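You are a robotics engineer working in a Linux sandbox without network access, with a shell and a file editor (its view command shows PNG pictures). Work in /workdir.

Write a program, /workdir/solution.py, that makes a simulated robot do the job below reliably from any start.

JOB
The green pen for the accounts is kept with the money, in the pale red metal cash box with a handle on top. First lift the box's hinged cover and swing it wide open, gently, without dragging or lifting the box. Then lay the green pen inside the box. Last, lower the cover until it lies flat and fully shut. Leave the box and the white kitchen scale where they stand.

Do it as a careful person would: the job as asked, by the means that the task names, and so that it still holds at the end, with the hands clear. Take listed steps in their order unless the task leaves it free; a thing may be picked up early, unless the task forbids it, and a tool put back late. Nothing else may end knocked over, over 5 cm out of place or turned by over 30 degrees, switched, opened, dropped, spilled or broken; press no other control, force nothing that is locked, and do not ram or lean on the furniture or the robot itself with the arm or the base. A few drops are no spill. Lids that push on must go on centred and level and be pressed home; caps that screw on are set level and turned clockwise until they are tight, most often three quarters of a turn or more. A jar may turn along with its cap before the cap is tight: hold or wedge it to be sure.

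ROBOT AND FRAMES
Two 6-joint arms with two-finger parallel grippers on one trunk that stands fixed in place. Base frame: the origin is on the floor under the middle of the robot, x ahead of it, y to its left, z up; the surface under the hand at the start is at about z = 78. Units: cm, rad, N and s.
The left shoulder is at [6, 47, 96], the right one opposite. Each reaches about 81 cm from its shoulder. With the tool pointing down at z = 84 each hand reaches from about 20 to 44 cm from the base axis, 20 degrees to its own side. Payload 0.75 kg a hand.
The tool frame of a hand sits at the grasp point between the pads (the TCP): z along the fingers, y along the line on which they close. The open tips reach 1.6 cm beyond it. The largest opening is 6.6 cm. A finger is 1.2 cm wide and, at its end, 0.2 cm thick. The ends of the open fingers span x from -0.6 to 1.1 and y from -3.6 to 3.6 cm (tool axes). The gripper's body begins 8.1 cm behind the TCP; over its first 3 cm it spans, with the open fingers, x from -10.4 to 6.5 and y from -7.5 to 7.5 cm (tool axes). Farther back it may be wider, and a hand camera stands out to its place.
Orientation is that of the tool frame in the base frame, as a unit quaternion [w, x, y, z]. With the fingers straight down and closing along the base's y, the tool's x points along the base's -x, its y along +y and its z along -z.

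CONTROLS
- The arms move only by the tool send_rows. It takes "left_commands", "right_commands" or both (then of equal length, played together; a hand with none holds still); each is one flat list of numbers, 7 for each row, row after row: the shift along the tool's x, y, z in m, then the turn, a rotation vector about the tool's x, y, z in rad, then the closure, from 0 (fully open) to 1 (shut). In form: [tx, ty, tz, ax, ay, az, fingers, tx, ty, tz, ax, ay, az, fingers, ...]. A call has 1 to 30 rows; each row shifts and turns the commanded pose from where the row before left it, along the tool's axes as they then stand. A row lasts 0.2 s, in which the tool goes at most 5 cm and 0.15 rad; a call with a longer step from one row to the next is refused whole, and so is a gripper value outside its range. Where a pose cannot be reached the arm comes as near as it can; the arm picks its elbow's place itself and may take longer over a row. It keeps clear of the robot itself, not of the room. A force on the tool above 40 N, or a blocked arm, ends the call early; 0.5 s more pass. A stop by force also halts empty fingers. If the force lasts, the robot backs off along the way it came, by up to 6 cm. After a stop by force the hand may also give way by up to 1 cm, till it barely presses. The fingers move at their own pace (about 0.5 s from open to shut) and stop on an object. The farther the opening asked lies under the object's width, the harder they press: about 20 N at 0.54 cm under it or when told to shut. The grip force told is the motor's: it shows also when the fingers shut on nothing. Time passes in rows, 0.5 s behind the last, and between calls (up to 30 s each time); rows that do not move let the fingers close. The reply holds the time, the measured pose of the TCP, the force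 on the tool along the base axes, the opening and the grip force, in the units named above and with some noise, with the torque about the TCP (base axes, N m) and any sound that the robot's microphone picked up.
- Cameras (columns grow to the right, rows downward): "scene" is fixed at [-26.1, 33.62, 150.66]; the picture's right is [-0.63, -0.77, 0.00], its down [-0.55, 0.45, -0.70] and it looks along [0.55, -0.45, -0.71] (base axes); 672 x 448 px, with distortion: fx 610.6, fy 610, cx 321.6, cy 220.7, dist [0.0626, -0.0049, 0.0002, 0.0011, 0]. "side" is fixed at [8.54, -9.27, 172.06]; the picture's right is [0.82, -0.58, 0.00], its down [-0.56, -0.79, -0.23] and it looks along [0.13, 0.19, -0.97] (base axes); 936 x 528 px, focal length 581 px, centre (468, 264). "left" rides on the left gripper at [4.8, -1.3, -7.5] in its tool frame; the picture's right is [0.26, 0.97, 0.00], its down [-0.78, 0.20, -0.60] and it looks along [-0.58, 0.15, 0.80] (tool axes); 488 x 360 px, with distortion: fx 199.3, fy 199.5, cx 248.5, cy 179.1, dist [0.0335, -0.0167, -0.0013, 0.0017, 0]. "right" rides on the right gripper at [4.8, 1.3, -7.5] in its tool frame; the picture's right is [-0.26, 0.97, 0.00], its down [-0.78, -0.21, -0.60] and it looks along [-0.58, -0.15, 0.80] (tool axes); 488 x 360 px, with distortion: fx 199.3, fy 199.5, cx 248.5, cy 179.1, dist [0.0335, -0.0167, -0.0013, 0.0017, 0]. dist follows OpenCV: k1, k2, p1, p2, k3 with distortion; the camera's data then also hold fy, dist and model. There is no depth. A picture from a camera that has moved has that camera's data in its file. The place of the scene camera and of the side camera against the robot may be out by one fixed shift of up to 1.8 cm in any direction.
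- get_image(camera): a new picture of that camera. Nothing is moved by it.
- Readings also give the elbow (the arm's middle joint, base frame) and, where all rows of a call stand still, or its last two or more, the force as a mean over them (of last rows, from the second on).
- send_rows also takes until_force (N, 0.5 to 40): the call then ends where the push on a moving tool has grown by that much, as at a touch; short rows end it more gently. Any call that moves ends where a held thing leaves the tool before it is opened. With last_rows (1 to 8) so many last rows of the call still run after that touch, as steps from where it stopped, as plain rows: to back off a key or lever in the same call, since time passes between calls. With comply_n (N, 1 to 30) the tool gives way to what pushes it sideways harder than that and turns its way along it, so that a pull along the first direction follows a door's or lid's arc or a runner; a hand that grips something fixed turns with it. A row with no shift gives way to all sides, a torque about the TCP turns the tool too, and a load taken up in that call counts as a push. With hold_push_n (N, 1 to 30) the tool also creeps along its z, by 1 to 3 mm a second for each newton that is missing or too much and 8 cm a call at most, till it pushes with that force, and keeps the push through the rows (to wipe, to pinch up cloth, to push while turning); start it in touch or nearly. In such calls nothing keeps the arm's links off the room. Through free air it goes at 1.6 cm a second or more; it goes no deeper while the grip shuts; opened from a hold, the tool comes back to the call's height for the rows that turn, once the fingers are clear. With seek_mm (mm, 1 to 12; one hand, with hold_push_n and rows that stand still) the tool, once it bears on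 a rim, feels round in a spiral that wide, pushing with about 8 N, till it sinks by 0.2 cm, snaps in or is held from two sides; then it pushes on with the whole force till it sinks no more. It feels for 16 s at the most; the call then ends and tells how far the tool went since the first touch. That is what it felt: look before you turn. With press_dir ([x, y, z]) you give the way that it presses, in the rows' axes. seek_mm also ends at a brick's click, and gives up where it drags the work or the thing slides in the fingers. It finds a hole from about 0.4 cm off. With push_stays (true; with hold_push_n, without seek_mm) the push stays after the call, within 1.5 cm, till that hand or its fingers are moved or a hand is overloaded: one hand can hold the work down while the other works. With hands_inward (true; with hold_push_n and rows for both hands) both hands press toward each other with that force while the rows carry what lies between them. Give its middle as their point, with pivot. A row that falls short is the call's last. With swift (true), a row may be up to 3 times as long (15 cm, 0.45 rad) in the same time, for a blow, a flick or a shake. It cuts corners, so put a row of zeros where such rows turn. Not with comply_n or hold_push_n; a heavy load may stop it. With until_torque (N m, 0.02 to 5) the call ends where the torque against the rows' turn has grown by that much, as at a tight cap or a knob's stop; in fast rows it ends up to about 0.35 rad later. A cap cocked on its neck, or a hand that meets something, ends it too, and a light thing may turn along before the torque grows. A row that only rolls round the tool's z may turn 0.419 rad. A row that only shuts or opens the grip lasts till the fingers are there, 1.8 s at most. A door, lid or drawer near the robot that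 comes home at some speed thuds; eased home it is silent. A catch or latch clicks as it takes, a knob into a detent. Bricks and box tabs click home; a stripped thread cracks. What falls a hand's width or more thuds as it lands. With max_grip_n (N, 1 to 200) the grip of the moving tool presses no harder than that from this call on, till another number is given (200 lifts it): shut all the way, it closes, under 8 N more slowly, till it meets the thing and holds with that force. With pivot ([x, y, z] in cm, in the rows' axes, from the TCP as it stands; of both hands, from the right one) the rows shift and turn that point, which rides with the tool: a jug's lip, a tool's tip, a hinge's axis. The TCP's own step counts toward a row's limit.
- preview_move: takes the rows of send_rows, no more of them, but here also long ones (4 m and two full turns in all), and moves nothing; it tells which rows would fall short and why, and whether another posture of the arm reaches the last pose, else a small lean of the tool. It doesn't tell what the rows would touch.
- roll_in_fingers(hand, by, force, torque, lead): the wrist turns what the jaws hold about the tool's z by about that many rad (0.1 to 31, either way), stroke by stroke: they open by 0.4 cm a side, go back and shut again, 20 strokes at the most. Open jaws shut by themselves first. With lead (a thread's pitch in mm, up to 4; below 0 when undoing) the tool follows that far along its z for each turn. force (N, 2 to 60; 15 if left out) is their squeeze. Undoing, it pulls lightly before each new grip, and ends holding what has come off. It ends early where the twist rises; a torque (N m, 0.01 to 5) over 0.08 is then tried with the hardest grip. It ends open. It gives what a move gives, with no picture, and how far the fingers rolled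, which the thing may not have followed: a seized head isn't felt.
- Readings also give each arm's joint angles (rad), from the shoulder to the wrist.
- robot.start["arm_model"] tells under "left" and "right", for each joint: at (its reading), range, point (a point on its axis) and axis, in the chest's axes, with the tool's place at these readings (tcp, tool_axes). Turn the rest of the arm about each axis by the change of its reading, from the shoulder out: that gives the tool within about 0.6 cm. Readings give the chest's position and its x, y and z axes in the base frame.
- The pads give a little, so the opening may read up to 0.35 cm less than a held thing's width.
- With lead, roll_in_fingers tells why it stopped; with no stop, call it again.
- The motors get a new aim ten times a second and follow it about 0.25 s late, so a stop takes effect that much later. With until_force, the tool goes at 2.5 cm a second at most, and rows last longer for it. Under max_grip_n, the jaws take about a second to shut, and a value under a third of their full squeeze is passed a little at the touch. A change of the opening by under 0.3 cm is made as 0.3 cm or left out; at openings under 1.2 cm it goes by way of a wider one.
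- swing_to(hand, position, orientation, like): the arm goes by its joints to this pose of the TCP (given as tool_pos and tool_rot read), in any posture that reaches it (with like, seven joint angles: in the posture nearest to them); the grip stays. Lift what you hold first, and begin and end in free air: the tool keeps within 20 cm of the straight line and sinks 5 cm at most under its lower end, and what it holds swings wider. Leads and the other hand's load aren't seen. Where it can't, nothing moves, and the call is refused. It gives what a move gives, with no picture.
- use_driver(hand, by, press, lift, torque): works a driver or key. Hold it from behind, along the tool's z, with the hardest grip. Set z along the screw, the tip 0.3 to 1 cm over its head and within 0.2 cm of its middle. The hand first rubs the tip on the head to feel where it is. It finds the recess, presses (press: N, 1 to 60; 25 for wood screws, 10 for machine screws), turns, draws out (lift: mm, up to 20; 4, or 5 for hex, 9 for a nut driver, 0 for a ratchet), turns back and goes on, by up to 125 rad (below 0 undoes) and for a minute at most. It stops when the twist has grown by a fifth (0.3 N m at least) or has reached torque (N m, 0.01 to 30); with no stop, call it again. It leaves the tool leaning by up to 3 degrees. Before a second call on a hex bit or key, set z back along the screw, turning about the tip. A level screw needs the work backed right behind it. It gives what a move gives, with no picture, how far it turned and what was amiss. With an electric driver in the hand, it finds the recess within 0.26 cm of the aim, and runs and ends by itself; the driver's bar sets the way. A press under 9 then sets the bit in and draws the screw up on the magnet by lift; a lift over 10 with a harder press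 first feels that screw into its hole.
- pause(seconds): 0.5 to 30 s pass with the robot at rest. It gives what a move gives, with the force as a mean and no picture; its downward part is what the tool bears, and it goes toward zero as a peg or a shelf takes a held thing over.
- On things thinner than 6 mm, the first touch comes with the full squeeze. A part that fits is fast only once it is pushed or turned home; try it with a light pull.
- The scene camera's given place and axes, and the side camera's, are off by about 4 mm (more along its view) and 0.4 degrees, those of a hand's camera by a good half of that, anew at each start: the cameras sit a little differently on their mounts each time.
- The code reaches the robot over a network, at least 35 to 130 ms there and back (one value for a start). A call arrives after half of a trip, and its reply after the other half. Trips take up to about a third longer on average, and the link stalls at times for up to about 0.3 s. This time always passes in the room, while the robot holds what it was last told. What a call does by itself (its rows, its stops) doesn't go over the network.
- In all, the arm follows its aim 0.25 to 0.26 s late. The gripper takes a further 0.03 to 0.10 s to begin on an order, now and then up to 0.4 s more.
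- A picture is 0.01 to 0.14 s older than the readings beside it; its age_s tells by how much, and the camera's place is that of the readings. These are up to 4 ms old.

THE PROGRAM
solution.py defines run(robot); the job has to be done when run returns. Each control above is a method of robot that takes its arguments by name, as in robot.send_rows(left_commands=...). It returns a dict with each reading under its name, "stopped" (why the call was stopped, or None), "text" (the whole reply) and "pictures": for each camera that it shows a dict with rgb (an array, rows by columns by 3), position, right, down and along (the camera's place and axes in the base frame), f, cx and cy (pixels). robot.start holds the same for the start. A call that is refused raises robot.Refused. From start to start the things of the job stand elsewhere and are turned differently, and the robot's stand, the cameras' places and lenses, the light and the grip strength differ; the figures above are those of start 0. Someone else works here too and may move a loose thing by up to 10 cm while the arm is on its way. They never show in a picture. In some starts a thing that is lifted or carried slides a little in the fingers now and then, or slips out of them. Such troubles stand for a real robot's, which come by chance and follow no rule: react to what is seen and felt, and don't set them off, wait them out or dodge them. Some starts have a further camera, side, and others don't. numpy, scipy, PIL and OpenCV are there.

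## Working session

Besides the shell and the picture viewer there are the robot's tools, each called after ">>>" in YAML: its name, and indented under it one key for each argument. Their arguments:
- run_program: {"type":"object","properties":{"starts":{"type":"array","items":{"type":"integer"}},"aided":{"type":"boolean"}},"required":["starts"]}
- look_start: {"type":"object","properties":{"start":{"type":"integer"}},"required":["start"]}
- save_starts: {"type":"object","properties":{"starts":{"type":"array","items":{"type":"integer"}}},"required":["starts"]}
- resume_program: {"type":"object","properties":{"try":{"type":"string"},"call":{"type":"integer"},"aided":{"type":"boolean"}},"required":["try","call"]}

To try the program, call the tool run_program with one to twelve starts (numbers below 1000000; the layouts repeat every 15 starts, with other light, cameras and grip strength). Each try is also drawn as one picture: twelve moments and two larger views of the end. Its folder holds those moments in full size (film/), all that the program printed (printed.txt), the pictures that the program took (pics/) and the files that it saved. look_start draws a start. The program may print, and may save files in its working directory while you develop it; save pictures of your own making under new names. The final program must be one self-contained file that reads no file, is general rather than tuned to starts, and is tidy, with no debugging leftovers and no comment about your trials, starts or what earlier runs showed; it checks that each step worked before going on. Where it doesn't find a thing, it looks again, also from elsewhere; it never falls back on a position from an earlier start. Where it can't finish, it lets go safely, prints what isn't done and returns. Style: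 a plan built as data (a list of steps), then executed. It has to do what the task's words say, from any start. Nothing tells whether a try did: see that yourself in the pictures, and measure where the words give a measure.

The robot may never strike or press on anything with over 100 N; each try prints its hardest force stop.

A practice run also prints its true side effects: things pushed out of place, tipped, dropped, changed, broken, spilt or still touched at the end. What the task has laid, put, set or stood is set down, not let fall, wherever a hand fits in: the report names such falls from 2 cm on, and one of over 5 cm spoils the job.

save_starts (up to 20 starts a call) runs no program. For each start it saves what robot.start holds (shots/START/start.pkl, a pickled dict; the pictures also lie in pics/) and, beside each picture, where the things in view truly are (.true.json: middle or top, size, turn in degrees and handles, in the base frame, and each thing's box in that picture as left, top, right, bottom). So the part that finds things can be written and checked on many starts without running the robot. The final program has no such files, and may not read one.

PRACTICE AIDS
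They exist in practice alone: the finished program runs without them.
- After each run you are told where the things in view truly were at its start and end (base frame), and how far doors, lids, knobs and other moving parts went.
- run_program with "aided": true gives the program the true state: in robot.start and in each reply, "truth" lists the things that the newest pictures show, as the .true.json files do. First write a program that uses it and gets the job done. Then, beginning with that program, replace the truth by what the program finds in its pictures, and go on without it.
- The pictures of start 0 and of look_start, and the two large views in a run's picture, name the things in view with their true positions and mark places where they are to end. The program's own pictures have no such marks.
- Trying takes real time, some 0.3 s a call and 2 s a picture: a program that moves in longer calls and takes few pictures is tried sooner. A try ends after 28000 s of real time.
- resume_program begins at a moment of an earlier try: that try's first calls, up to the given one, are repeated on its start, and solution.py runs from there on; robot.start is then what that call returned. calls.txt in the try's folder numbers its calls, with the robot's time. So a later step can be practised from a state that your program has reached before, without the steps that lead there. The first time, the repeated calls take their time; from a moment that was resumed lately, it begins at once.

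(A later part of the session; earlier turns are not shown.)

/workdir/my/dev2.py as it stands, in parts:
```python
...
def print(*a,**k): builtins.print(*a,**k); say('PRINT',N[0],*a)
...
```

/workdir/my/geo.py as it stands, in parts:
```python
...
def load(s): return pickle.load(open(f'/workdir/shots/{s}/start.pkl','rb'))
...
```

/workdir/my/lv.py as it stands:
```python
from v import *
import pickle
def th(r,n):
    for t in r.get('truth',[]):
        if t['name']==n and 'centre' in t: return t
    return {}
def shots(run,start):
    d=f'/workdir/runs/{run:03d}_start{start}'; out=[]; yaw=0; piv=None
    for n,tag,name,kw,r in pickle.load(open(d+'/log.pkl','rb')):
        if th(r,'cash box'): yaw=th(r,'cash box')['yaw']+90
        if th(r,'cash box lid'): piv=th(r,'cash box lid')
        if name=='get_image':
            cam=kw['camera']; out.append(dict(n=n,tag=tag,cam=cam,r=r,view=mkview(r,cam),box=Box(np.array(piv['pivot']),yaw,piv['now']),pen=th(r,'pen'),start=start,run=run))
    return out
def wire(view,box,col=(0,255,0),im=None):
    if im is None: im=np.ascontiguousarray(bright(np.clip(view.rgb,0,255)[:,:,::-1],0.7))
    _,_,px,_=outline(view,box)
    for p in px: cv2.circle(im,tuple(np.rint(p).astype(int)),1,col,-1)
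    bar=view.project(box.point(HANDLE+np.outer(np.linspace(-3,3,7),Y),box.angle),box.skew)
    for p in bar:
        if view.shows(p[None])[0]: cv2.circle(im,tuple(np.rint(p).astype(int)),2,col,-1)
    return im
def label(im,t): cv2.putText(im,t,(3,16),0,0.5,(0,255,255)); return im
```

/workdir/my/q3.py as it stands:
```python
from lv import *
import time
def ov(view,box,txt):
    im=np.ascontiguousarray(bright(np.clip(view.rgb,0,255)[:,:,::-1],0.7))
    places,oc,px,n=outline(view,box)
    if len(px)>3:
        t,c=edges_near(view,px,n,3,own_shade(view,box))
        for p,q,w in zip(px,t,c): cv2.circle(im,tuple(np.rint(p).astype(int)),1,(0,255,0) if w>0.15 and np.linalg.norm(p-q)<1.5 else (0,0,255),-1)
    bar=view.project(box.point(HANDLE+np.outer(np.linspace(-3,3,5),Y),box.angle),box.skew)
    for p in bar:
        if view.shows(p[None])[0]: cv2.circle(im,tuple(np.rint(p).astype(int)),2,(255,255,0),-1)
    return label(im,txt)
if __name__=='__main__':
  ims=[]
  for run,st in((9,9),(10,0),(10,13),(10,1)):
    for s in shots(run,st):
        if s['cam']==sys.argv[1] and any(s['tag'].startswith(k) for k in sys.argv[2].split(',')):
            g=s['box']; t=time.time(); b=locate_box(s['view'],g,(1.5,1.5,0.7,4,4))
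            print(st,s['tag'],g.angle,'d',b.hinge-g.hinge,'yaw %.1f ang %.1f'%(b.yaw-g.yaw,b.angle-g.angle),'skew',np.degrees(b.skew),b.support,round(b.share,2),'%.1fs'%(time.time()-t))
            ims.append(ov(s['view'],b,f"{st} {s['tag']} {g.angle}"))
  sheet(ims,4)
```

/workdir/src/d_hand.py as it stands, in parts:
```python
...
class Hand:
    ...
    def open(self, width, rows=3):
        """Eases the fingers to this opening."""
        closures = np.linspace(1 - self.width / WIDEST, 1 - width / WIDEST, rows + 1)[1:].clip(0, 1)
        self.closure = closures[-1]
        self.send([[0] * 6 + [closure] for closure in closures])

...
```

```bash
cd /workdir && cat src/f_job.py my/dev2.py
```

```text
# ---------------------------------------------------------------- the job

SHUT, STAYS_UP, WIDE_ENOUGH, WIDE_OPEN = 4.0, 45.0, 82.0, 91.0
BAR_WIDTHS, PEN_WIDTHS = (0.35, 1.1), (0.6, 1.5)
LOOSE, FIRM, STEADY = (2.5, 1.5, 0.5, 4.0, 4.0), (0.6, 0.5, 0.7, 3.0, 1.5), (0.4, 0.1, 1.5, 8.0, 0.2)
FIXED_CAMERAS = ("scene", "side")
ANY_ANGLE = (0, 15, 30, 45, 60, 75, 90)


def require(condition, complaint):
    if not condition:
        raise Trouble(complaint)


class Job:
    """What is known so far, and the steps.

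    A hand lies off its readings by an amount that changes with its posture, so the box is kept
    as each sees it: `box` by the left hand, `fork_box` by the right hand held level and
    `pen_box` by the right hand held upright.
    """

    def __init__(self, robot):
        readings = dict(robot.start)
        self.robot = robot
        self.left, self.right = Hand(robot, "left", readings), Hand(robot, "right", readings)
        self.box = self.fork_box = self.pen_box = self.held_box = None
        self.fork_angle = self.pen = self.pen_place = None
        self.pen_inside = self.shut = False

    @property
    def on_handle(self):
        return self.held_box is not None

    @property
    def forked(self):
        return self.fork_angle is not None

    @property
    def has_pen(self):
        return self.right.closure == 1 and PEN_WIDTHS[0] < self.right.width < PEN_WIDTHS[1]

    # ---- looking

    def fixed_views(self):
        for name in FIXED_CAMERAS:
            if name in self.robot.start["pictures"]:
                yield View(self.robot.get_image(camera=name)["pictures"][name])

    def find_box(self):
        views = [View(picture) for name, picture in self.robot.start["pictures"].items() if name in FIXED_CAMERAS]
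        self.rest_hands()
        box = best_fit(search_table(view, [0]) for view in [*views, *self.fixed_views()])
        for y in (8.0, -8.0):
            if not box.trusted:
                self.left.move(watching_pose(Box(np.array([42.0, y, TABLE_Z + HINGE_HEIGHT]))))
                box = search_table(self.left.view(), ANY_ANGLE)
        require(box.trusted, "no cash box is to be seen")
        self.box = replace(box, skew=np.zeros(3))

    def look(self, hand, guess, spread, angles=None):
        """The box as this hand's camera places it. After a poor fit the hand looks from farther off."""
        for _ in range(3):
            box = locate_box(hand.view(), guess, spread, angles)
            if box.trusted:
                return box
            hand.move(hand.aim.shifted(np.array([-1.5, -1.0, 1.0])))
            spread = np.maximum(spread, LOOSE)
        raise Trouble(f"the {hand.name} camera does not make out the box")

    def watch_box(self, angles=ANY_ANGLE):
        """Takes the left hand to where it sees the whole box, and finds how the cover stands."""
        if self.on_handle:
            return
        for _ in range(3):
            self.left.move(watching_pose(self.box), width=WIDEST, pace=3.5)
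            view = self.left.view()
            box = locate_box(view, self.box, (*LOOSE[:3], 30.0, LOOSE[4]), angles)
            box = box if box.trusted else search_table(view, angles)
            if not box.trusted:
                break
            shift, self.box = np.linalg.norm(box.hinge - self.box.hinge), box
            if shift < 4:
                return
        self.box = self.box if self.forked else None
        raise Trouble("the box is not where it was seen")

    # ---- the left hand and the handle

    def take_handle(self):
        if self.on_handle:
            return
        left, box = self.left, self.box
        for short_by in (9.0, 5.2):
            left.reach(handle_pose(box, box.angle, short_by), width=WIDEST, tolerance=0.5)
            box = self.look(left, box, FIRM)
        left.follow(handle_pose(box, box.angle, 2.5), width=HANDLE_OPENING)
        goal = handle_pose(box, box.angle)
        left.settle(goal, 0.25)
        left.grip(6)
        self.held_box = replace(box, hinge=box.hinge + left.pose.position - goal.position)
        self.check_handle()

    def check_handle(self):
        if not BAR_WIDTHS[0] < self.left.width < BAR_WIDTHS[1]:
            self.release_handle()
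            raise Trouble("the left hand does not hold the handle")

    def swing_handle(self, goal):
        """Small steps from where the hand truly is keep the pull on the light box along the arc."""
        for _ in range(20):
            angle = handle_angle(self.held_box, self.left.pose)
            self.box.angle = angle
            if abs(goal - angle) < 1.5:
                return
            self.left.follow(handle_pose(self.held_box, angle + np.clip(goal - angle, -4, 4)))
            self.check_handle()
        raise Trouble("the cover does not follow the handle")

    def lift_cover(self):
        self.swing_handle(HANDOVER)
        self.left.relax()

    def shut_cover(self):
        """The last stretch goes slowly and aims a little past shut, so that the cover is home when let go."""
        self.swing_handle(7.0)
        self.left.follow(handle_pose(self.held_box, 0).shifted(-0.9 * Z), pace=0.15)

    def release_handle(self):
        if not self.on_handle:
            return
        box, self.held_box = self.held_box, None
        self.left.open(2.4)
        self.left.move(handle_pose(box, handle_angle(box, self.left.pose), 6.0).shifted(SAG * Z))

    def check_shut(self):
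        self.watch_box()
        require(self.box.angle < SHUT, "the cover is not fully shut")
        self.shut = True

    # ---- the right hand as a fork

    def fork_cover(self):
        if self.forked:
            return
        right, angle = self.right, self.box.angle
        opening = FORK_OPENING if angle < STAYS_UP else WIDEST
        box = replace(self.fork_box or replace(self.box, skew=np.zeros(3)), angle=angle, yaw=self.box.yaw)
        if not right.level:
            right.swing(levelling_pose(box), LEVEL_POSTURE)
        for distance, spread in ((14, LOOSE), (6, FIRM)):
            right.reach(fork_pose(box, box.angle).backed(distance), width=opening, tolerance=0.5)
            box = self.look(right, box, spread)
        require(abs(box.angle - angle) < 9, "the cover does not stand as it should")
        self.fork_box, self.fork_angle = box, box.angle
        right.follow(fork_pose(box, box.angle).backed(3), fork_pose(box, box.angle))
        right.settle(fork_pose(box, box.angle), 0.4)

    def steer_fork(self, goal):
        """On the way up the finger slides outward along the cover, so that its friction cannot push the box."""
        rising = goal > self.fork_angle
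        for angle in np.linspace(self.fork_angle, goal, int(abs(goal - self.fork_angle) / 9) + 2)[1:]:
            if rising:
                self.right.follow(fork_pose(self.fork_box, angle, np.interp(angle, (36, 60), (1.8, 0))),
                                  width=FORK_OPENING)
            else:
                self.right.follow(fork_pose(self.fork_box, angle),
                                  width=np.interp(angle, (35, 60, 80), (2.5, 3.8, FORK_OPENING)))
            self.fork_angle = angle

    def hand_cover_over(self):
        if self.on_handle:
            self.steer_fork(self.fork_angle + 8)
            self.release_handle()
            self.watch_box()
            require(self.box.angle > 15, "the cover did not stay on the fork")

    def swing_fork(self, goal, tolerance):
        """Turns the cover with the fork, the left camera telling how far it has come."""
        start = self.box.hinge
        for _ in range(12):
            missing = goal - self.box.angle
            if abs(missing) < tolerance or self.fork_angle > 112:
                break
            step = np.clip(missing if abs(missing) < 6 else 0.7 * missing, -25, 25)
            self.steer_fork(max(self.fork_angle + step, HANDOVER - 4))
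            guess = replace(self.box, angle=self.box.angle + step)
            self.box = self.look(self.left, guess, STEADY, [guess.angle + off for off in (-12, -6, 0, 6, 12)])
            if np.linalg.norm(self.box.hinge - start) > 1.0:
                break

    def swing_cover_up(self):
        self.swing_fork(WIDE_OPEN, 1.5)

    def swing_cover_down(self):
        self.swing_fork(HANDOVER, 5.0)
        self.right.relax()
        require(self.box.angle < HANDOVER + 8, "the cover did not come down with the fork")

    def draw_fork_out(self):
        if not self.forked:
            return
        require(self.on_handle or self.box.angle > STAYS_UP or self.box.angle < 15, "the cover would fall")
        pose, self.fork_angle = fork_pose(self.fork_box, self.fork_angle), None
        self.right.open(WIDEST if self.box.angle > STAYS_UP else FORK_OPENING)
        self.right.follow(pose.backed(4))
        self.right.move(pose.backed(12).shifted(2 * Z))

    def check_open(self):
        self.watch_box()
        require(self.box.angle > WIDE_ENOUGH, "the cover is not wide open")

    # ---- the right hand and the pen

    def pens_in(self, view):
        """The pens that lie on the table, in the box or on the scale."""
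        box = self.pen_box
        skew = box.skew if view.on_hand else np.zeros(3)
        pens = find_pens(view, skew, box.table)
        if pens and pens[0].on_white:
            pens = find_pens(view, skew, box.table + SCALE_HEIGHT)
        return [pen for pen in pens if 16 < pen.centre[0] < box.hinge[0] + 5 and -55 < box.local(pen.centre)[1] < 15]

    def look_into_box(self):
        right = self.right
        guess = replace(self.pen_box or replace(self.box, skew=np.zeros(3)), angle=self.box.angle, yaw=self.box.yaw)
        goal = peering_pose(guess)
        if right.miss(goal) > 15:
            right.move(goal.shifted(np.array([-5.0, -6.0, 2.0])), pace=3.5)
        right.reach(goal, width=WIDEST, tolerance=0.6)
        self.pen_box = self.look(right, guess, LOOSE)
        require(self.pen_box.angle > WIDE_ENOUGH - 8, "the cover has not stayed open")
        places = [self.pen_box.local(pen.middle) for pen in self.pens_in(right.view())]
        self.pen_inside = any(BODY_LOW[0] < x < BODY_HIGH[0] and abs(y) < 6 for x, y, _ in places)

    def find_pen(self):
        def views():
            for pose in scouting_poses(self.pen_box):
                self.right.move(pose, pace=3.5)
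                yield self.right.view()
            yield from self.fixed_views()

        for view in views():
            pens = [pen for pen in self.pens_in(view) if abs(pen.tipward) > 0.1]
            if pens:
                self.pen = pens[0]
                return
        raise Trouble("the green pen is not to be seen")

    def close_in_on_pen(self):
        """Comes down look by look, and starts afresh from above whenever the pen is not where it was."""
        right, distance = self.right, 11
        for _ in range(16):
            right.reach(picking_pose(self.pen_box, self.pen).backed(distance), width=4.0, tolerance=0.7)
            pens = [pen for pen in self.pens_in(right.view()) if np.linalg.norm(pen.centre - self.pen.centre) < 15]
            shift = np.linalg.norm(pens[0].middle - self.pen.middle) if pens else np.inf
            if shift > 1.5 and distance < 11:
                right.move(right.aim.shifted(6 * Z))
            if not pens:
                self.find_pen()
            else:
                self.pen = pens[0]
            if shift < 0.4 and distance < 11 and abs(self.pen.length - BARREL_LENGTH) < 1.3:
                return
            distance = 11 if shift > 1.5 else 5
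        raise Trouble("the pen does not lie still")

    def grip_pen(self):
        """Feels down to the table, since the pen is too thin to be gripped by height alone."""
        right = self.right
        goal = picking_pose(self.pen_box, self.pen)
        right.settle(goal.shifted(2.2 * Z), 0.25, 2)
        right.follow(goal.shifted(0.8 * Z), width=PEN_OPENING)
        free = right.upward_force
        for _ in range(11):
            right.move(right.aim.shifted(-0.25 * Z))
            if right.upward_force > free + 6:
                break
            free = min(free, right.upward_force)
        right.move(right.aim.shifted(0.25 * Z))
        right.grip(15)
        self.pen_place = right.pose
        require(self.has_pen, "the fingers missed the pen")

    def pick_up_pen(self):
        if not (self.has_pen or self.pen_inside):
            self.find_pen()
            self.close_in_on_pen()
            self.grip_pen()

    def raise_right(self):
        """Straight up to where the fingers and the pen pass over the box's rim."""
        right = self.right
        height = laying_pose(self.pen_box, PEN_OVER_BOX).position[2]
        if right.pose.position[2] < height - 1:
            goal = Pose(right.pose.position * (1, 1, 0) + height * Z, right.aim.axes)
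            if self.pen_box.local(goal.position)[0] > PEN_OVER_BOX[0]:
                right.follow(goal.shifted(-4 * Z), pace=1.5)
                goal = goal.shifted(-2 * X)
            right.settle(goal, 0.8)

    def lay_pen(self):
        if self.pen_inside:
            return
        right, box = self.right, self.pen_box
        self.raise_right()
        right.follow(laying_pose(box, PEN_OVER_BOX), pace=2.0)
        right.settle(laying_pose(box, PEN_OVER_BOX), 0.6)
        goal = laying_pose(box)
        for above, tolerance in ((5.5, 0.4), (2.0, 0.5), (0.0, 0.3)):
            require(self.has_pen, "the pen has slipped from the fingers")
            right.settle(goal.shifted(above * Z), tolerance, 3)
        right.open(2.2)
        self.raise_right()
        self.look_into_box()
        require(self.pen_inside, "the pen is not in the box")

    # ---- getting clear

    def rest_left(self):
        if not self.on_handle:
            if self.box and self.box.local(self.left.pose.position)[0] > -18 and self.left.pose.position[2] < 100:
                self.left.move(watching_pose(self.box), width=WIDEST)
            self.left.move(self.left.aim.shifted(min(0, 22 - self.left.aim.position[0]) * X), LEFT_REST, pace=3.5)

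    def rest_right(self):
        right = self.right
        if self.forked or self.has_pen or right.miss(RIGHT_REST) < 2:
            return
        if right.level:
            right.move(levelling_pose(self.fork_box or self.box or Box(right.pose.position + (24, 21, -15))))
            right.swing(RIGHT_REST, UPRIGHT_POSTURE)
            return
        if right.closure == 1:
            right.open(2.2)
        if self.pen_box:
            self.raise_right()
        x, y, z = right.aim.position
        right.move(Pose(np.array([min(x, 24), y - 4, max(z, 98)]), right.aim.axes), RIGHT_REST, pace=3.5, width=WIDEST)

    def rest_hands(self):
        self.rest_right()
        self.rest_left()

    def put_pen_back(self):
        if self.has_pen:
            self.raise_right()
            above = self.pen_place.shifted((self.right.pose.position[2] - self.pen_place.position[2]) * Z)
            self.right.follow(above, self.pen_place.shifted(0.4 * Z))
            self.right.open(2.2)

    def put_cover_down(self):
        if self.on_handle:
            self.draw_fork_out()
            self.shut_cover()
        elif self.forked and self.fork_angle < STAYS_UP + 10:
            self.steer_fork(14)
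            self.box.angle = 14


# ---------------------------------------------------------------- the plan

@dataclass
class Step:
    goal: str
    needed: Callable[[Job], bool]
    actions: list


PLAN = [
    Step("find the cash box",
         lambda job: job.box is None,
         [Job.find_box]),
    Step("see how its cover stands",
         lambda job: not job.shut,
         [Job.rest_right, Job.watch_box]),
    Step("lift the cover by its handle",
         lambda job: not job.pen_inside and job.box.angle < STAYS_UP and not job.forked,
         [Job.take_handle, Job.lift_cover]),
    Step("swing the cover wide open",
         lambda job: not job.pen_inside and (job.box.angle < WIDE_ENOUGH or job.forked),
         [Job.fork_cover, Job.hand_cover_over, Job.swing_cover_up, Job.draw_fork_out, Job.check_open]),
    Step("lay the green pen in the box",
         lambda job: not job.pen_inside,
         [Job.rest_hands, Job.look_into_box, Job.pick_up_pen, Job.lay_pen]),
    Step("lower the cover",
         lambda job: job.box.angle > STAYS_UP,
         [Job.rest_right, Job.watch_box, Job.fork_cover, Job.swing_cover_down]),
    Step("shut the cover",
         lambda job: not job.shut,
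         [Job.take_handle, Job.draw_fork_out, Job.shut_cover, Job.release_handle, Job.check_shut]),
    Step("take the hands clear",
         lambda job: True,
         [Job.rest_hands]),
]
LETTING_GO = [Job.put_pen_back, Job.put_cover_down, Job.release_handle, Job.draw_fork_out, Job.rest_hands]
ATTEMPTS = 6


def run(robot):
    """After any trouble the plan is gone through again, from what is then seen and held."""
    job = Job(robot)
    for _ in range(ATTEMPTS):
        try:
            for number, step in enumerate(PLAN):
                if step.needed(job):
                    for action in step.actions:
                        action(job)
            print("Done: the green pen is in the box and the cover is shut.")
            return
        except (Trouble, robot.Refused) as trouble:
            print(f"Trouble in the step '{step.goal}': {trouble}")
    for action in LETTING_GO:
        with suppress(Trouble, robot.Refused):
            action(job)
    print("Not done: " + "; ".join(step.goal for step in PLAN[number:]) + ".")


import pickle, builtins, functools
np.set_printoptions(precision=2,suppress=True,linewidth=200)
LOG=[]; FITS=[]; TRUE={}; TAG=['']; N=[0]
OUT=open('out.txt','w')
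def say(*a,**k): builtins.print(*a,**k,file=OUT,flush=True)
def print(*a,**k): builtins.print(*a,**k); say('PRINT',N[0],*a)
def tr():
    l=TRUE.get('cash box lid'); b=TRUE.get('cash box'); p=TRUE.get('pen')
    return f"lid {l and l['now']} box {l and l['pivot'][:2]} {b and round(b['yaw']+90)} pen {p and (p['centre'],p['yaw'],p.get('tilt'))}"
class Spy:
    def __init__(s,robot): s.r=robot; s.start=robot.start; s.Refused=robot.Refused; s.readings=dict(robot.start); s.note(robot.start)
    def note(s,rep):
        for t in rep.get('truth',[]):
            if 'centre' in t: TRUE[t['name']]=t
    def __getattr__(s,name):
        f=getattr(s.r,name)
        def g(**kw):
            rep=f(**kw); N[0]+=1; s.readings.update(rep); s.note(rep)
            LOG.append((N[0],TAG[0],name,{k:v for k,v in kw.items() if 'commands' not in k},dict(s.readings) if name=='get_image' else {k:v for k,v in rep.items() if k!='pictures'}))
            odd=[l for l in rep['text'].split('\n') if 'heard' in l or 'short' in l or 'stopped' in l or 'near' in l]
            if odd: say('!!',N[0],TAG[0],odd)
            return rep
        return g
_locate=locate_box
def locate_box(view,guess,spread,angles=None):
    b=_locate(view,guess,spread,angles); FITS.append((N[0],guess,spread,angles,b)); l=TRUE.get('cash box lid')
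    d=b.hinge-l['pivot'] if l else b.hinge
    say(f"   {N[0]} fit d{d} yaw {b.yaw:.1f} ang {b.angle:.1f} ({l and l['now']}) skew{np.degrees(b.skew).round(1)} {b.support} {b.share:.2f}",'' if b.trusted else 'BAD')
    return b
_pens=Job.pens_in
def pens_in(self,view):
    ps=_pens(self,view); p=TRUE.get('pen')
    say(f"   {N[0]} pens",[(q.middle,round(np.degrees(np.arctan2(q.way[1],q.way[0]))),round(float(q.length),1),round(float(q.tipward),2)) for q in ps[:2]],p and (p['centre'],p['yaw']))
    return ps
Job.pens_in=pens_in
def wrap(f):
    def g(job,*a,**k):
        old=TAG[0]; TAG[0]=f.__name__; n=N[0]
        try: return f(job,*a,**k)
        finally:
            if N[0]>n: say(f"{N[0]} {f.__name__} t={job.left.readings['time']:.0f} w {job.left.width} {job.right.width} fork {job.fork_angle and round(job.fork_angle)} |",tr())
            TAG[0]=old
    return g
for st in PLAN: st.actions=[wrap(a) for a in st.actions]
LETTING_GO=[wrap(a) for a in LETTING_GO]
for name in('find_pen','close_in_on_pen','grip_pen','raise_right'): setattr(Job,name,wrap(getattr(Job,name)))
_run=run
def run(robot):
    try: _run(Spy(robot))
    finally: pickle.dump(LOG,open('log.pkl','wb')); pickle.dump([(n,vars(g),s,a,vars(b)) for n,g,s,a,b in FITS],open('fits.pkl','wb'))
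```

```bash
cd /workdir && ls runs/ runs/011* && cat runs/011*/*1/out.txt 2>/dev/null | cut -c1-220 | head -90; cat my/fv.py my/lg.py
```

```text
runs/:
002_start14
003_start14
006_start9
007_start9
008_start9
009_start9
010_start0
010_start1
010_start12
010_start13
011_start1
011_start12

runs/011_start1:
calls.txt
film
film.png
fits.pkl
log.pkl
out.txt
pics
printed.txt
solution.py

runs/011_start12:
calls.txt
film
film.png
fits.pkl
log.pkl
out.txt
pics
printed.txt
solution.py
from q3 import *
def fits(run,st):
    d=f'/workdir/runs/{run:03d}_start{st}'; S={s['n']:s for s in shots(run,st)}; out=[]
    for n,g,sp,an,b in pickle.load(open(d+'/fits.pkl','rb')):
        s=dict(S[n]); s.update(guess=Box(**g),spread=sp,angles=an,fit=Box(**b)); out.append(s)
    return out
if __name__=='__main__':
    ims=[]
    for a in sys.argv[1:]:
        run,st,ns=a.split(':'); ns=[int(n) for n in ns.split(',')]; F={s['n']:s for s in shots(int(run),int(st))}; F.update({s['n']:s for s in fits(int(run),int(st))})
        for n in ns:
            s=F[n]
            if 'fit' in s: ims.append(ov(s['view'],s['fit'],f"{st}:{n} fit {s['fit'].angle:.0f} true {s['box'].angle}"))
            else: ims.append(label(np.ascontiguousarray(bright(np.clip(s['view'].rgb,0,255)[:,:,::-1],0.7)),f"{st}:{n} {s['tag']}"))
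    sheet(ims,min(4,len(ims)))
import pickle,sys,glob,numpy as np
np.set_printoptions(precision=2,suppress=True,linewidth=200)
d=glob.glob(f'/workdir/runs/{int(sys.argv[1]):03d}_start{sys.argv[2]}')[0]
L=pickle.load(open(d+'/log.pkl','rb'))
def th(r,n):
    for t in r.get('truth',[]):
        if t['name']==n and 'centre' in t: return t
    return {}
h=sys.argv[5] if len(sys.argv)>5 else 'right'
for n,tag,name,kw,r in L:
    if int(sys.argv[3])<=n<=int(sys.argv[4]):
        b=th(r,'cash box'); print(n,tag,name[:4],r.get('time'),r[h+'_tool_pos'],r[h+'_wrist_force'],r[h+'_gripper_width'],'lid',th(r,'cash box lid').get('now'),b.get('centre',[])[:2],b.get('yaw'),th(r,'pen').get('centre') if h=='right' else '')
```

```bash
cd /workdir && cut -c1-200 runs/011_start1/out.txt; cat my/q3.py; cat runs/011_start1/printed.txt | head -20
```

```text
4 find_box t=7 w 6.6 6.6 fork None | lid -0.0 box [47.1, -1.9] 0 pen ([29.9, -10.6, 78.5], -88.0, 0)
   6 fit d[ 1.42  1.67 -0.35] yaw 0.0 ang -0.8 (-0.0) skew[-0.8 -4.2 -4.6] 122 1.00 
6 watch_box t=13 w 6.6 6.6 fork None | lid -0.0 box [47.1, -1.9] 0 pen ([29.9, -10.6, 78.5], -88.0, 0)
   8 fit d[ 0.97  1.39 -0.22] yaw -0.0 ang -1.3 (-0.0) skew[-0.9 -5.2 -4.1] 136 0.99 
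   11 fit d[ 0.91  1.35 -0.19] yaw 0.0 ang -1.5 (-0.0) skew[-1.  -5.2 -4.2] 129 0.98 
14 take_handle t=22 w 0.78 6.6 fork None | lid 0.1 box [47.2, -1.9] 0 pen ([29.9, -10.6, 78.5], -88.0, 0)
28 lift_cover t=33 w 0.78 6.6 fork None | lid 32.0 box [46.7, -1.6] 2 pen ([29.9, -10.6, 78.5], -88.0, 0)
   32 fit d[-1.91  1.71 -0.32] yaw 0.1 ang 32.8 (32.4) skew[ 1.4  0.9 -8.1] 133 0.81 
   35 fit d[-2.01  1.35 -0.34] yaw 0.2 ang 31.5 (32.5) skew[ 0.9 -1.  -8.2] 108 0.77 
36 fork_cover t=42 w 0.78 4.59 fork 32 | lid 32.6 box [46.7, -1.6] 2 pen ([29.9, -10.6, 78.5], -88.0, 0)
   41 fit d[ 0.97  1.06 -0.71] yaw 0.0 ang 26.7 (26.8) skew[-1.1 -2.6 -6.5] 81 0.82 
41 hand_cover_over t=47 w 6.6 4.62 fork 40 | lid 26.8 box [46.7, -1.6] 2 pen ([29.9, -10.6, 78.5], -88.0, 0)
   45 fit d[ 0.9   1.28 -0.72] yaw 1.1 ang 64.7 (66.4) skew[-1.  -2.6 -6.5] 110 0.76 
   49 fit d[ 1.14  0.99 -0.94] yaw 1.0 ang 87.2 (87.4) skew[-1.  -3.  -6.5] 124 0.80 
   51 fit d[ 1.2   0.27 -0.93] yaw 0.4 ang 98.2 (92.2) skew[-1.  -3.  -6.5] 133 0.85 
   53 fit d[ 1.19  0.21 -0.91] yaw 0.4 ang 100.5 (93.6) skew[-1.  -3.  -6.5] 137 0.86 
   55 fit d[ 1.26  0.64 -0.94] yaw 2.1 ang 90.9 (89.7) skew[-1.1 -3.  -6.5] 132 0.81 
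55 swing_cover_up t=58 w 6.6 4.31 fork 75 | lid 89.7 box [46.7, -1.5] 2 pen ([29.9, -10.6, 78.5], -88.0, 0)
58 draw_fork_out t=62 w 6.6 6.6 fork None | lid 89.4 box [46.7, -1.5] 2 pen ([29.9, -10.6, 78.5], -88.0, 0)
   60 fit d[ 1.31  1.32 -0.86] yaw 2.0 ang 90.1 (89.4) skew[-0.9 -3.5 -5. ] 138 0.88 
60 check_open t=63 w 6.6 6.6 fork None | lid 89.4 box [46.7, -1.5] 2 pen ([29.9, -10.6, 78.5], -88.0, 0)
63 rest_hands t=71 w 6.6 6.6 fork None | lid 89.4 box [46.7, -1.5] 2 pen ([29.9, -10.6, 78.5], -88.0, 0)
   67 fit d[0.69 0.28 0.57] yaw 2.1 ang 85.1 (89.4) skew[ 4.9 -1.1 -1.6] 161 0.79 
   68 pens [(array([31.29, -9.38, 79.07]), 92, 4.5, -0.07)] ([29.9, -10.6, 78.5], -88.0)
68 look_into_box t=76 w 6.6 6.6 fork None | lid 89.4 box [46.7, -1.5] 2 pen ([29.9, -10.6, 78.5], -88.0, 0)
   70 pens [(array([ 32.17, -11.4 ,  79.07]), 91, 7.7, -0.84)] ([29.9, -10.6, 78.5], -88.0)
70 find_pen t=79 w 6.6 6.6 fork None | lid 89.4 box [46.7, -1.5] 2 pen ([29.9, -10.6, 78.5], -88.0, 0)
   73 pens [(array([ 30.97, -11.3 ,  79.07]), 92, 7.5, -0.89)] ([29.9, -10.6, 78.5], -88.0)
   75 pens [(array([29.65, -9.94, 79.07]), 92, 8.3, -0.83)] ([29.9, -10.6, 78.5], -88.0)
   79 pens [(array([30.88, -9.78, 79.07]), 91, 8.1, -0.8)] ([29.9, -10.6, 78.5], -88.0)
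   81 pens [(array([29.73, -9.92, 79.07]), 92, 8.3, -0.71)] ([29.9, -10.6, 78.5], -88.0)
   84 pens [(array([ 29.84, -10.1 ,  79.07]), 92, 8.3, -0.75)] ([29.9, -10.6, 78.5], -88.0)
84 close_in_on_pen t=89 w 6.6 4.03 fork None | lid 89.4 box [46.7, -1.5] 2 pen ([29.9, -10.6, 78.5], -88.0, 0)
96 grip_pen t=100 w 6.6 0.9 fork None | lid 89.6 box [46.8, -1.5] 2 pen ([30.4, -10.6, 78.6], -90.0, 36)
96 pick_up_pen t=100 w 6.6 0.9 fork None | lid 89.6 box [46.8, -1.5] 2 pen ([30.4, -10.6, 78.6], -90.0, 36)
98 raise_right t=104 w 6.6 0.9 fork None | lid 89.6 box [46.8, -1.5] 2 pen ([30.1, -10.3, 88.8], -89.0, 37)
107 raise_right t=115 w 6.6 2.2 fork None | lid 92.3 box [46.8, -1.5] 2 pen ([39.4, -2.7, 79.2], -87.0, 36)
   110 fit d[ 0.5   0.17 -0.07] yaw 2.0 ang 91.7 (92.3) skew[ 4.6  2.8 -2. ] 186 0.93 
   111 pens [(array([40.11, -2.38, 78.43]), 90, 7.6, -0.9)] ([39.4, -2.7, 79.2], -87.0)
111 lay_pen t=118 w 6.6 6.6 fork None | lid 92.3 box [46.8, -1.5] 2 pen ([39.4, -2.7, 79.2], -87.0, 36)
112 rest_right t=122 w 6.6 6.6 fork None | lid 92.3 box [46.8, -1.5] 2 pen ([39.4, -2.7, 79.2], -87.0, 36)
   114 fit d[ 1.32  1.25 -0.91] yaw 2.0 ang 93.8 (92.3) skew[-0.9 -3.2 -5.2] 154 0.94 
114 watch_box t=124 w 6.6 6.6 fork None | lid 92.3 box [46.8, -1.5] 2 pen ([39.4, -2.7, 79.2], -87.0, 36)
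   117 fit d[-2.67  2.99 -0.25] yaw 2.0 ang 92.3 (92.3) skew[-0.2 -1.3 -7.7] 171 0.88 
   120 fit d[-2.88  2.93 -0.4 ] yaw 2.0 ang 92.1 (92.3) skew[ 0.9 -0.6 -7.8] 126 0.94 
121 fork_cover t=135 w 6.6 6.6 fork 92 | lid 92.3 box [46.8, -1.5] 2 pen ([39.4, -2.7, 79.2], -87.0, 36)
   125 fit d[ 1.27  1.19 -0.89] yaw 1.8 ang 67.6 (67.7) skew[-0.9 -3.2 -5.2] 107 0.74 
   129 fit d[ 1.24  1.26 -0.86] yaw 2.0 ang 37.6 (37.1) skew[-0.9 -3.2 -5.3] 88 0.91 
   131 fit d[ 1.16  1.34 -0.75] yaw 1.6 ang 31.2 (30.8) skew[-0.9 -3.1 -5.3] 100 0.94 
132 swing_cover_down t=145 w 6.6 2.54 fork 35 | lid 28.5 box [46.8, -1.4] 2 pen ([39.4, -2.6, 79.2], -87.0, 36)
   135 fit d[ 0.39  1.64 -0.59] yaw 1.3 ang 28.5 (28.2) skew[-0.9 -3.8 -4.3] 94 0.76 
   137 fit d[ 0.82  1.32 -0.53] yaw 1.5 ang 27.4 (28.1) skew[-0.3 -4.8 -4.9] 97 0.80 
140 take_handle t=154 w 0.59 2.54 fork 35 | lid 28.6 box [46.8, -1.4] 2 pen ([39.4, -2.6, 79.2], -87.0, 36)
143 draw_fork_out t=157 w 0.59 4.65 fork None | lid 28.0 box [46.8, -1.4] 2 pen ([39.4, -2.6, 79.2], -87.0, 36)
148 shut_cover t=165 w 0.5 4.65 fork None | lid 0.8 box [46.8, -1.3] 2 pen ([39.4, -2.4, 79.2], -88.0, 36)
150 release_handle t=168 w 2.42 4.65 fork None | lid -0.0 box [46.8, -1.3] 2 pen ([39.4, -2.4, 79.2], -88.0, 36)
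   152 fit d[ 1.17  1.45 -0.54] yaw 1.6 ang -0.2 (-0.0) skew[-1.1 -3.5 -5.3] 120 0.99 
152 check_shut t=169 w 6.54 4.65 fork None | lid -0.0 box [46.8, -1.3] 2 pen ([39.4, -2.4, 79.2], -88.0, 36)
155 rest_hands t=177 w 6.54 4.65 fork None | lid -0.0 box [46.8, -1.3] 2 pen ([39.4, -2.4, 79.2], -88.0, 36)
PRINT 155 Done: the green pen is in the box and the cover is shut.
from lv import *
import time
def ov(view,box,txt):
    im=np.ascontiguousarray(bright(np.clip(view.rgb,0,255)[:,:,::-1],0.7))
    places,oc,px,n=outline(view,box)
    if len(px)>3:
        t,c=edges_near(view,px,n,3,own_shade(view,box))
        for p,q,w in zip(px,t,c): cv2.circle(im,tuple(np.rint(p).astype(int)),1,(0,255,0) if w>0.15 and np.linalg.norm(p-q)<1.5 else (0,0,255),-1)
    bar=view.project(box.point(HANDLE+np.outer(np.linspace(-3,3,5),Y),box.angle),box.skew)
    for p in bar:
        if view.shows(p[None])[0]: cv2.circle(im,tuple(np.rint(p).astype(int)),2,(255,255,0),-1)
    return label(im,txt)
if __name__=='__main__':
  ims=[]
  for run,st in((9,9),(10,0),(10,13),(10,1)):
    for s in shots(run,st):
        if s['cam']==sys.argv[1] and any(s['tag'].startswith(k) for k in sys.argv[2].split(',')):
            g=s['box']; t=time.time(); b=locate_box(s['view'],g,(1.5,1.5,0.7,4,4))
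            print(st,s['tag'],g.angle,'d',b.hinge-g.hinge,'yaw %.1f ang %.1f'%(b.yaw-g.yaw,b.angle-g.angle),'skew',np.degrees(b.skew),b.support,round(b.share,2),'%.1fs'%(time.time()-t))
            ims.append(ov(s['view'],b,f"{st} {s['tag']} {g.angle}"))
  sheet(ims,4)
Done: the green pen is in the box and the cover is shut.
```

```bash
cd /workdir && grep -n "shut_cover\|!!\|take_handle\|release" runs/011_start12/out.txt | cut -c1-200; cd my; python3 lg.py 11 1 137 152 left; N=$(grep "shut_cover t" ../runs/011_start12/out.txt | cut -d' ' -f1); python3 lg.py 11 12 $((N-12)) $((N+3)) left
```

```text
6:14 take_handle t=25 w 0.76 6.6 fork None | lid 1.1 box [47.2, -11.1] 0 pen ([28.2, -41.3, 78.5], 84.0, 0)
26:!! 70 draw_fork_out ['heard: thud']
36:86 take_handle t=101 w 0.76 6.6 fork None | lid 1.2 box [47.1, -10.7] 1 pen ([28.2, -41.3, 78.5], 84.0, 0)
61:!! 151 grip_pen ['stopped in row 1 (right hand): the force on the tool passed its limit at 43 N (the readings are from after the stop); the commanded pose is now the measured one']
68:!! 156 look_into_box ['heard: thud']
97:228 take_handle t=268 w 0.71 2.48 fork 34 | lid 28.0 box [47.3, -10.6] 2 pen ([40.7, -12.1, 79.2], 91.0, 54)
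99:!! 238 shut_cover ['heard: thud']
100:238 shut_cover t=281 w 0.57 4.58 fork None | lid -0.0 box [47.1, -10.7] 2 pen ([39.2, -12.2, 79.1], 91.0, 180)
101:240 release_handle t=285 w 2.37 4.58 fork None | lid -0.0 box [46.8, -10.7] 1 pen ([38.9, -12.2, 79.1], 90.0, 180)
137 take_handle get_ 147.9 [36.31, -0.12, 96.88] [3.9, -10.0, 4.4] 6.6 lid 28.1 [39.7, -1.7] -88.0 
138 take_handle send 149.7 [37.67, -0.26, 94.71] [-8.0, 13.3, -0.8] 2.79 lid 28.0 [39.7, -1.7] -88.0 
139 take_handle send 150.8 [38.7, -0.22, 92.34] [-9.9, 18.7, -0.9] 2.79 lid 27.9 [39.7, -1.7] -88.0 
140 take_handle send 153.5 [38.86, -0.41, 92.35] [-0.4, -1.9, 4.2] 0.59 lid 28.6 [39.7, -1.7] -88.0 
141 draw_fork_out send 154.7 [38.84, -0.41, 92.33] [0.9, -1.2, 4.0] 0.59 lid 28.4 [39.7, -1.7] -88.0 
142 draw_fork_out send 156.0 [38.81, -0.42, 92.3] [-1.4, 0.4, 3.7] 0.59 lid 28.2 [39.7, -1.7] -88.0 
143 draw_fork_out send 157.4 [38.77, -0.4, 92.26] [-10.0, 17.7, 0.8] 0.59 lid 28.0 [39.7, -1.7] -88.0 
144 shut_cover send 158.2 [38.2, -0.44, 91.56] [3.1, -6.9, 5.8] 0.59 lid 23.8 [39.7, -1.7] -88.0 
145 shut_cover send 159.5 [37.61, -0.53, 90.4] [0.5, -2.4, 1.1] 0.5 lid 18.1 [39.7, -1.7] -88.0 
146 shut_cover send 160.2 [37.08, -0.49, 89.44] [6.4, -16.0, 0.9] 0.5 lid 12.7 [39.7, -1.7] -88.0 
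147 shut_cover send 161.1 [36.64, -0.43, 88.6] [8.9, -18.0, 0.4] 0.5 lid 8.3 [39.7, -1.6] -88.0 
148 shut_cover send 164.6 [36.06, -0.22, 87.1] [5.9, -11.6, 1.6] 0.5 lid 0.8 [39.7, -1.5] -88.0 
149 release_handle send 166.7 [35.89, -0.24, 86.89] [0.8, -0.1, -2.8] 2.42 lid -0.0 [39.7, -1.5] -88.0 
150 release_handle send 167.9 [33.3, -0.28, 90.68] [0.5, -0.3, -7.8] 2.42 lid -0.0 [39.7, -1.5] -88.0 
151 check_shut send 169.2 [28.1, -0.89, 97.06] [4.1, -19.0, -1.0] 6.54 lid -0.0 [39.7, -1.5] -88.0 
152 check_shut get_ 169.2 [28.1, -0.89, 97.06] [4.1, -19.0, -1.0] 6.54 lid -0.0 [39.7, -1.5] -88.0 
226 take_handle send 264.5 [38.7, -10.71, 92.87] [-7.7, 15.9, 1.1] 2.69 lid 26.6 [40.2, -10.8] -88.0 
227 take_handle send 265.3 [38.84, -10.93, 92.67] [-7.1, 20.2, -0.6] 2.69 lid 26.6 [40.2, -10.8] -88.0 
228 take_handle send 267.9 [38.84, -10.92, 92.58] [-1.2, 2.0, 3.3] 0.71 lid 28.0 [40.2, -10.8] -88.0 
229 draw_fork_out send 269.1 [38.83, -10.93, 92.57] [-1.7, 3.1, 3.8] 0.71 lid 27.9 [40.2, -10.8] -88.0 
230 draw_fork_out send 270.5 [38.82, -10.93, 92.55] [-2.4, 3.1, 4.0] 0.71 lid 27.8 [40.2, -10.8] -88.0 
231 draw_fork_out send 271.9 [38.8, -10.94, 92.53] [-2.8, 3.6, 3.3] 0.71 lid 27.7 [40.2, -10.8] -88.0 
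232 shut_cover send 272.8 [38.26, -10.97, 91.79] [4.7, -8.2, -0.8] 0.69 lid 23.4 [40.2, -10.8] -88.0 
233 shut_cover send 274.1 [37.8, -10.91, 91.06] [5.5, -9.5, 1.4] 0.57 lid 19.6 [40.1, -10.8] -88.0 
234 shut_cover send 274.9 [37.42, -10.87, 90.58] [3.4, -5.2, 1.6] 0.57 lid 16.8 [40.1, -10.8] -88.0 
235 shut_cover send 275.7 [37.15, -10.83, 90.24] [3.6, -4.5, 3.0] 0.57 lid 14.9 [40.0, -10.7] -89.0 
236 shut_cover send 276.6 [36.85, -10.84, 89.7] [1.3, -0.8, 3.6] 0.6 lid 12.0 [40.0, -10.7] -89.0 
237 shut_cover send 277.4 [36.55, -10.92, 89.05] [2.6, -0.8, 4.6] 0.57 lid 8.7 [40.0, -10.8] -89.0 
238 shut_cover send 281.2 [35.99, -11.08, 87.32] [2.1, 0.1, 6.7] 0.57 lid -0.0 [40.0, -10.9] -88.0 
239 release_handle send 283.4 [36.03, -11.07, 87.36] [-2.2, 7.8, -0.1] 2.35 lid -0.0 [40.0, -10.9] -88.0 
240 release_handle send 284.6 [33.06, -10.67, 89.15] [6.1, -18.9, -5.1] 2.37 lid -0.0 [39.7, -10.8] -89.0 
241 check_shut send 285.9 [28.03, -10.83, 97.62] [-3.7, 25.3, -3.8] 6.6 lid -0.0 [39.7, -10.8] -89.0 
```

```bash
cd /workdir/my && python3 - <<'E'
import pickle
L=pickle.load(open('../runs/011_start12/log.pkl','rb'))
for n,tag,name,kw,r in L:
    if 196<=n<=242:
        T={t['name']:t for t in r.get('truth',[]) if 'centre' in t}
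        p=T.get('pen',{}); b=T.get('cash box',{})
        print(n,tag,T.get('cash box lid',{}).get('now'),b.get('centre'),b.get('tilt'),p.get('centre'),p.get('tilt'))
E
```

```text
196 fork_cover 91.6 [40.1, -10.8, 81.0] 0 [40.6, -12.1, 79.2] 54
197 fork_cover 91.6 [40.1, -10.8, 81.0] 0 [40.6, -12.1, 79.2] 54
198 fork_cover 91.6 [40.1, -10.8, 81.0] 0 [40.6, -12.1, 79.2] 54
199 fork_cover 91.6 [40.1, -10.8, 81.0] 0 [40.6, -12.1, 79.2] 54
200 fork_cover 91.6 [40.1, -10.8, 81.0] 0 [40.6, -12.1, 79.2] 54
201 fork_cover 91.6 [40.1, -10.8, 81.0] 0 [40.6, -12.1, 79.2] 54
202 fork_cover 91.6 [40.1, -10.8, 81.0] 0 [40.6, -12.1, 79.2] 54
203 swing_cover_down 90.1 [40.2, -10.8, 81.0] 0 [40.7, -12.1, 79.2] 54
204 swing_cover_down 79.1 [40.2, -10.8, 81.0] 0 [40.7, -12.1, 79.2] 54
205 swing_cover_down 69.8 [40.2, -10.8, 81.0] 0 [40.7, -12.1, 79.2] 54
206 swing_cover_down 69.7 [40.2, -10.8, 81.0] 0 [40.7, -12.1, 79.2] 54
207 swing_cover_down 56.1 [40.2, -10.8, 81.0] 0 [40.7, -12.1, 79.2] 54
208 swing_cover_down 47.3 [40.2, -10.8, 81.0] 0 [40.7, -12.1, 79.2] 54
209 swing_cover_down 38.6 [40.2, -10.8, 81.0] 0 [40.7, -12.1, 79.2] 54
210 swing_cover_down 38.5 [40.2, -10.8, 81.0] 0 [40.7, -12.1, 79.2] 54
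211 swing_cover_down 30.0 [40.2, -10.8, 81.0] 0 [40.7, -12.1, 79.2] 54
212 swing_cover_down 30.0 [40.2, -10.8, 81.0] 0 [40.7, -12.1, 79.2] 54
213 swing_cover_down 26.9 [40.2, -10.8, 81.0] 0 [40.7, -12.1, 79.2] 54
214 take_handle 26.7 [40.2, -10.8, 81.0] 0 [40.7, -12.1, 79.2] 54
215 take_handle 26.7 [40.2, -10.8, 81.0] 0 [40.7, -12.1, 79.2] 54
216 take_handle 26.6 [40.2, -10.8, 81.0] 0 [40.7, -12.1, 79.2] 54
217 take_handle 26.6 [40.2, -10.8, 81.0] 0 [40.7, -12.1, 79.2] 54
218 take_handle 26.6 [40.2, -10.8, 81.0] 0 [40.7, -12.1, 79.2] 54
219 take_handle 26.6 [40.2, -10.8, 81.0] 0 [40.7, -12.1, 79.2] 54
220 take_handle 26.6 [40.2, -10.8, 81.0] 0 [40.7, -12.1, 79.2] 54
221 take_handle 26.6 [40.2, -10.8, 81.0] 0 [40.7, -12.1, 79.2] 54
222 take_handle 26.6 [40.2, -10.8, 81.0] 0 [40.7, -12.1, 79.2] 54
223 take_handle 26.6 [40.2, -10.8, 81.0] 0 [40.7, -12.1, 79.2] 54
224 take_handle 26.6 [40.2, -10.8, 81.0] 0 [40.7, -12.1, 79.2] 54
225 take_handle 26.6 [40.2, -10.8, 81.0] 0 [40.7, -12.1, 79.2] 54
226 take_handle 26.6 [40.2, -10.8, 81.0] 0 [40.7, -12.1, 79.2] 54
227 take_handle 26.6 [40.2, -10.8, 81.0] 0 [40.7, -12.1, 79.2] 54
228 take_handle 28.0 [40.2, -10.8, 81.0] 0 [40.7, -12.1, 79.2] 54
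229 draw_fork_out 27.9 [40.2, -10.8, 81.0] 0 [40.7, -12.1, 79.2] 54
230 draw_fork_out 27.8 [40.2, -10.8, 81.0] 0 [40.7, -12.1, 79.2] 54
231 draw_fork_out 27.7 [40.2, -10.8, 81.0] 0 [40.7, -12.1, 79.2] 54
232 shut_cover 23.4 [40.2, -10.8, 81.0] 0 [40.7, -12.1, 79.2] 54
233 shut_cover 19.6 [40.1, -10.8, 81.0] 0 [39.3, -12.1, 79.1] 180
234 shut_cover 16.8 [40.1, -10.8, 81.0] 0 [39.2, -12.1, 79.1] 180
235 shut_cover 14.9 [40.0, -10.7, 81.0] 0 [39.2, -12.1, 79.1] 180
236 shut_cover 12.0 [40.0, -10.7, 81.0] 0 [39.2, -12.1, 79.1] 180
237 shut_cover 8.7 [40.0, -10.8, 81.0] 0 [39.2, -12.1, 79.1] 180
238 shut_cover -0.0 [40.0, -10.9, 81.0] 0 [39.2, -12.2, 79.1] 180
239 release_handle -0.0 [40.0, -10.9, 81.0] 0 [39.2, -12.2, 79.1] 180
240 release_handle -0.0 [39.7, -10.8, 81.0] 0 [38.9, -12.2, 79.1] 180
241 check_shut -0.0 [39.7, -10.8, 81.0] 0 [38.9, -12.2, 79.1] 180
242 check_shut -0.0 [39.7, -10.8, 81.0] 0 [38.9, -12.2, 79.1] 180
```

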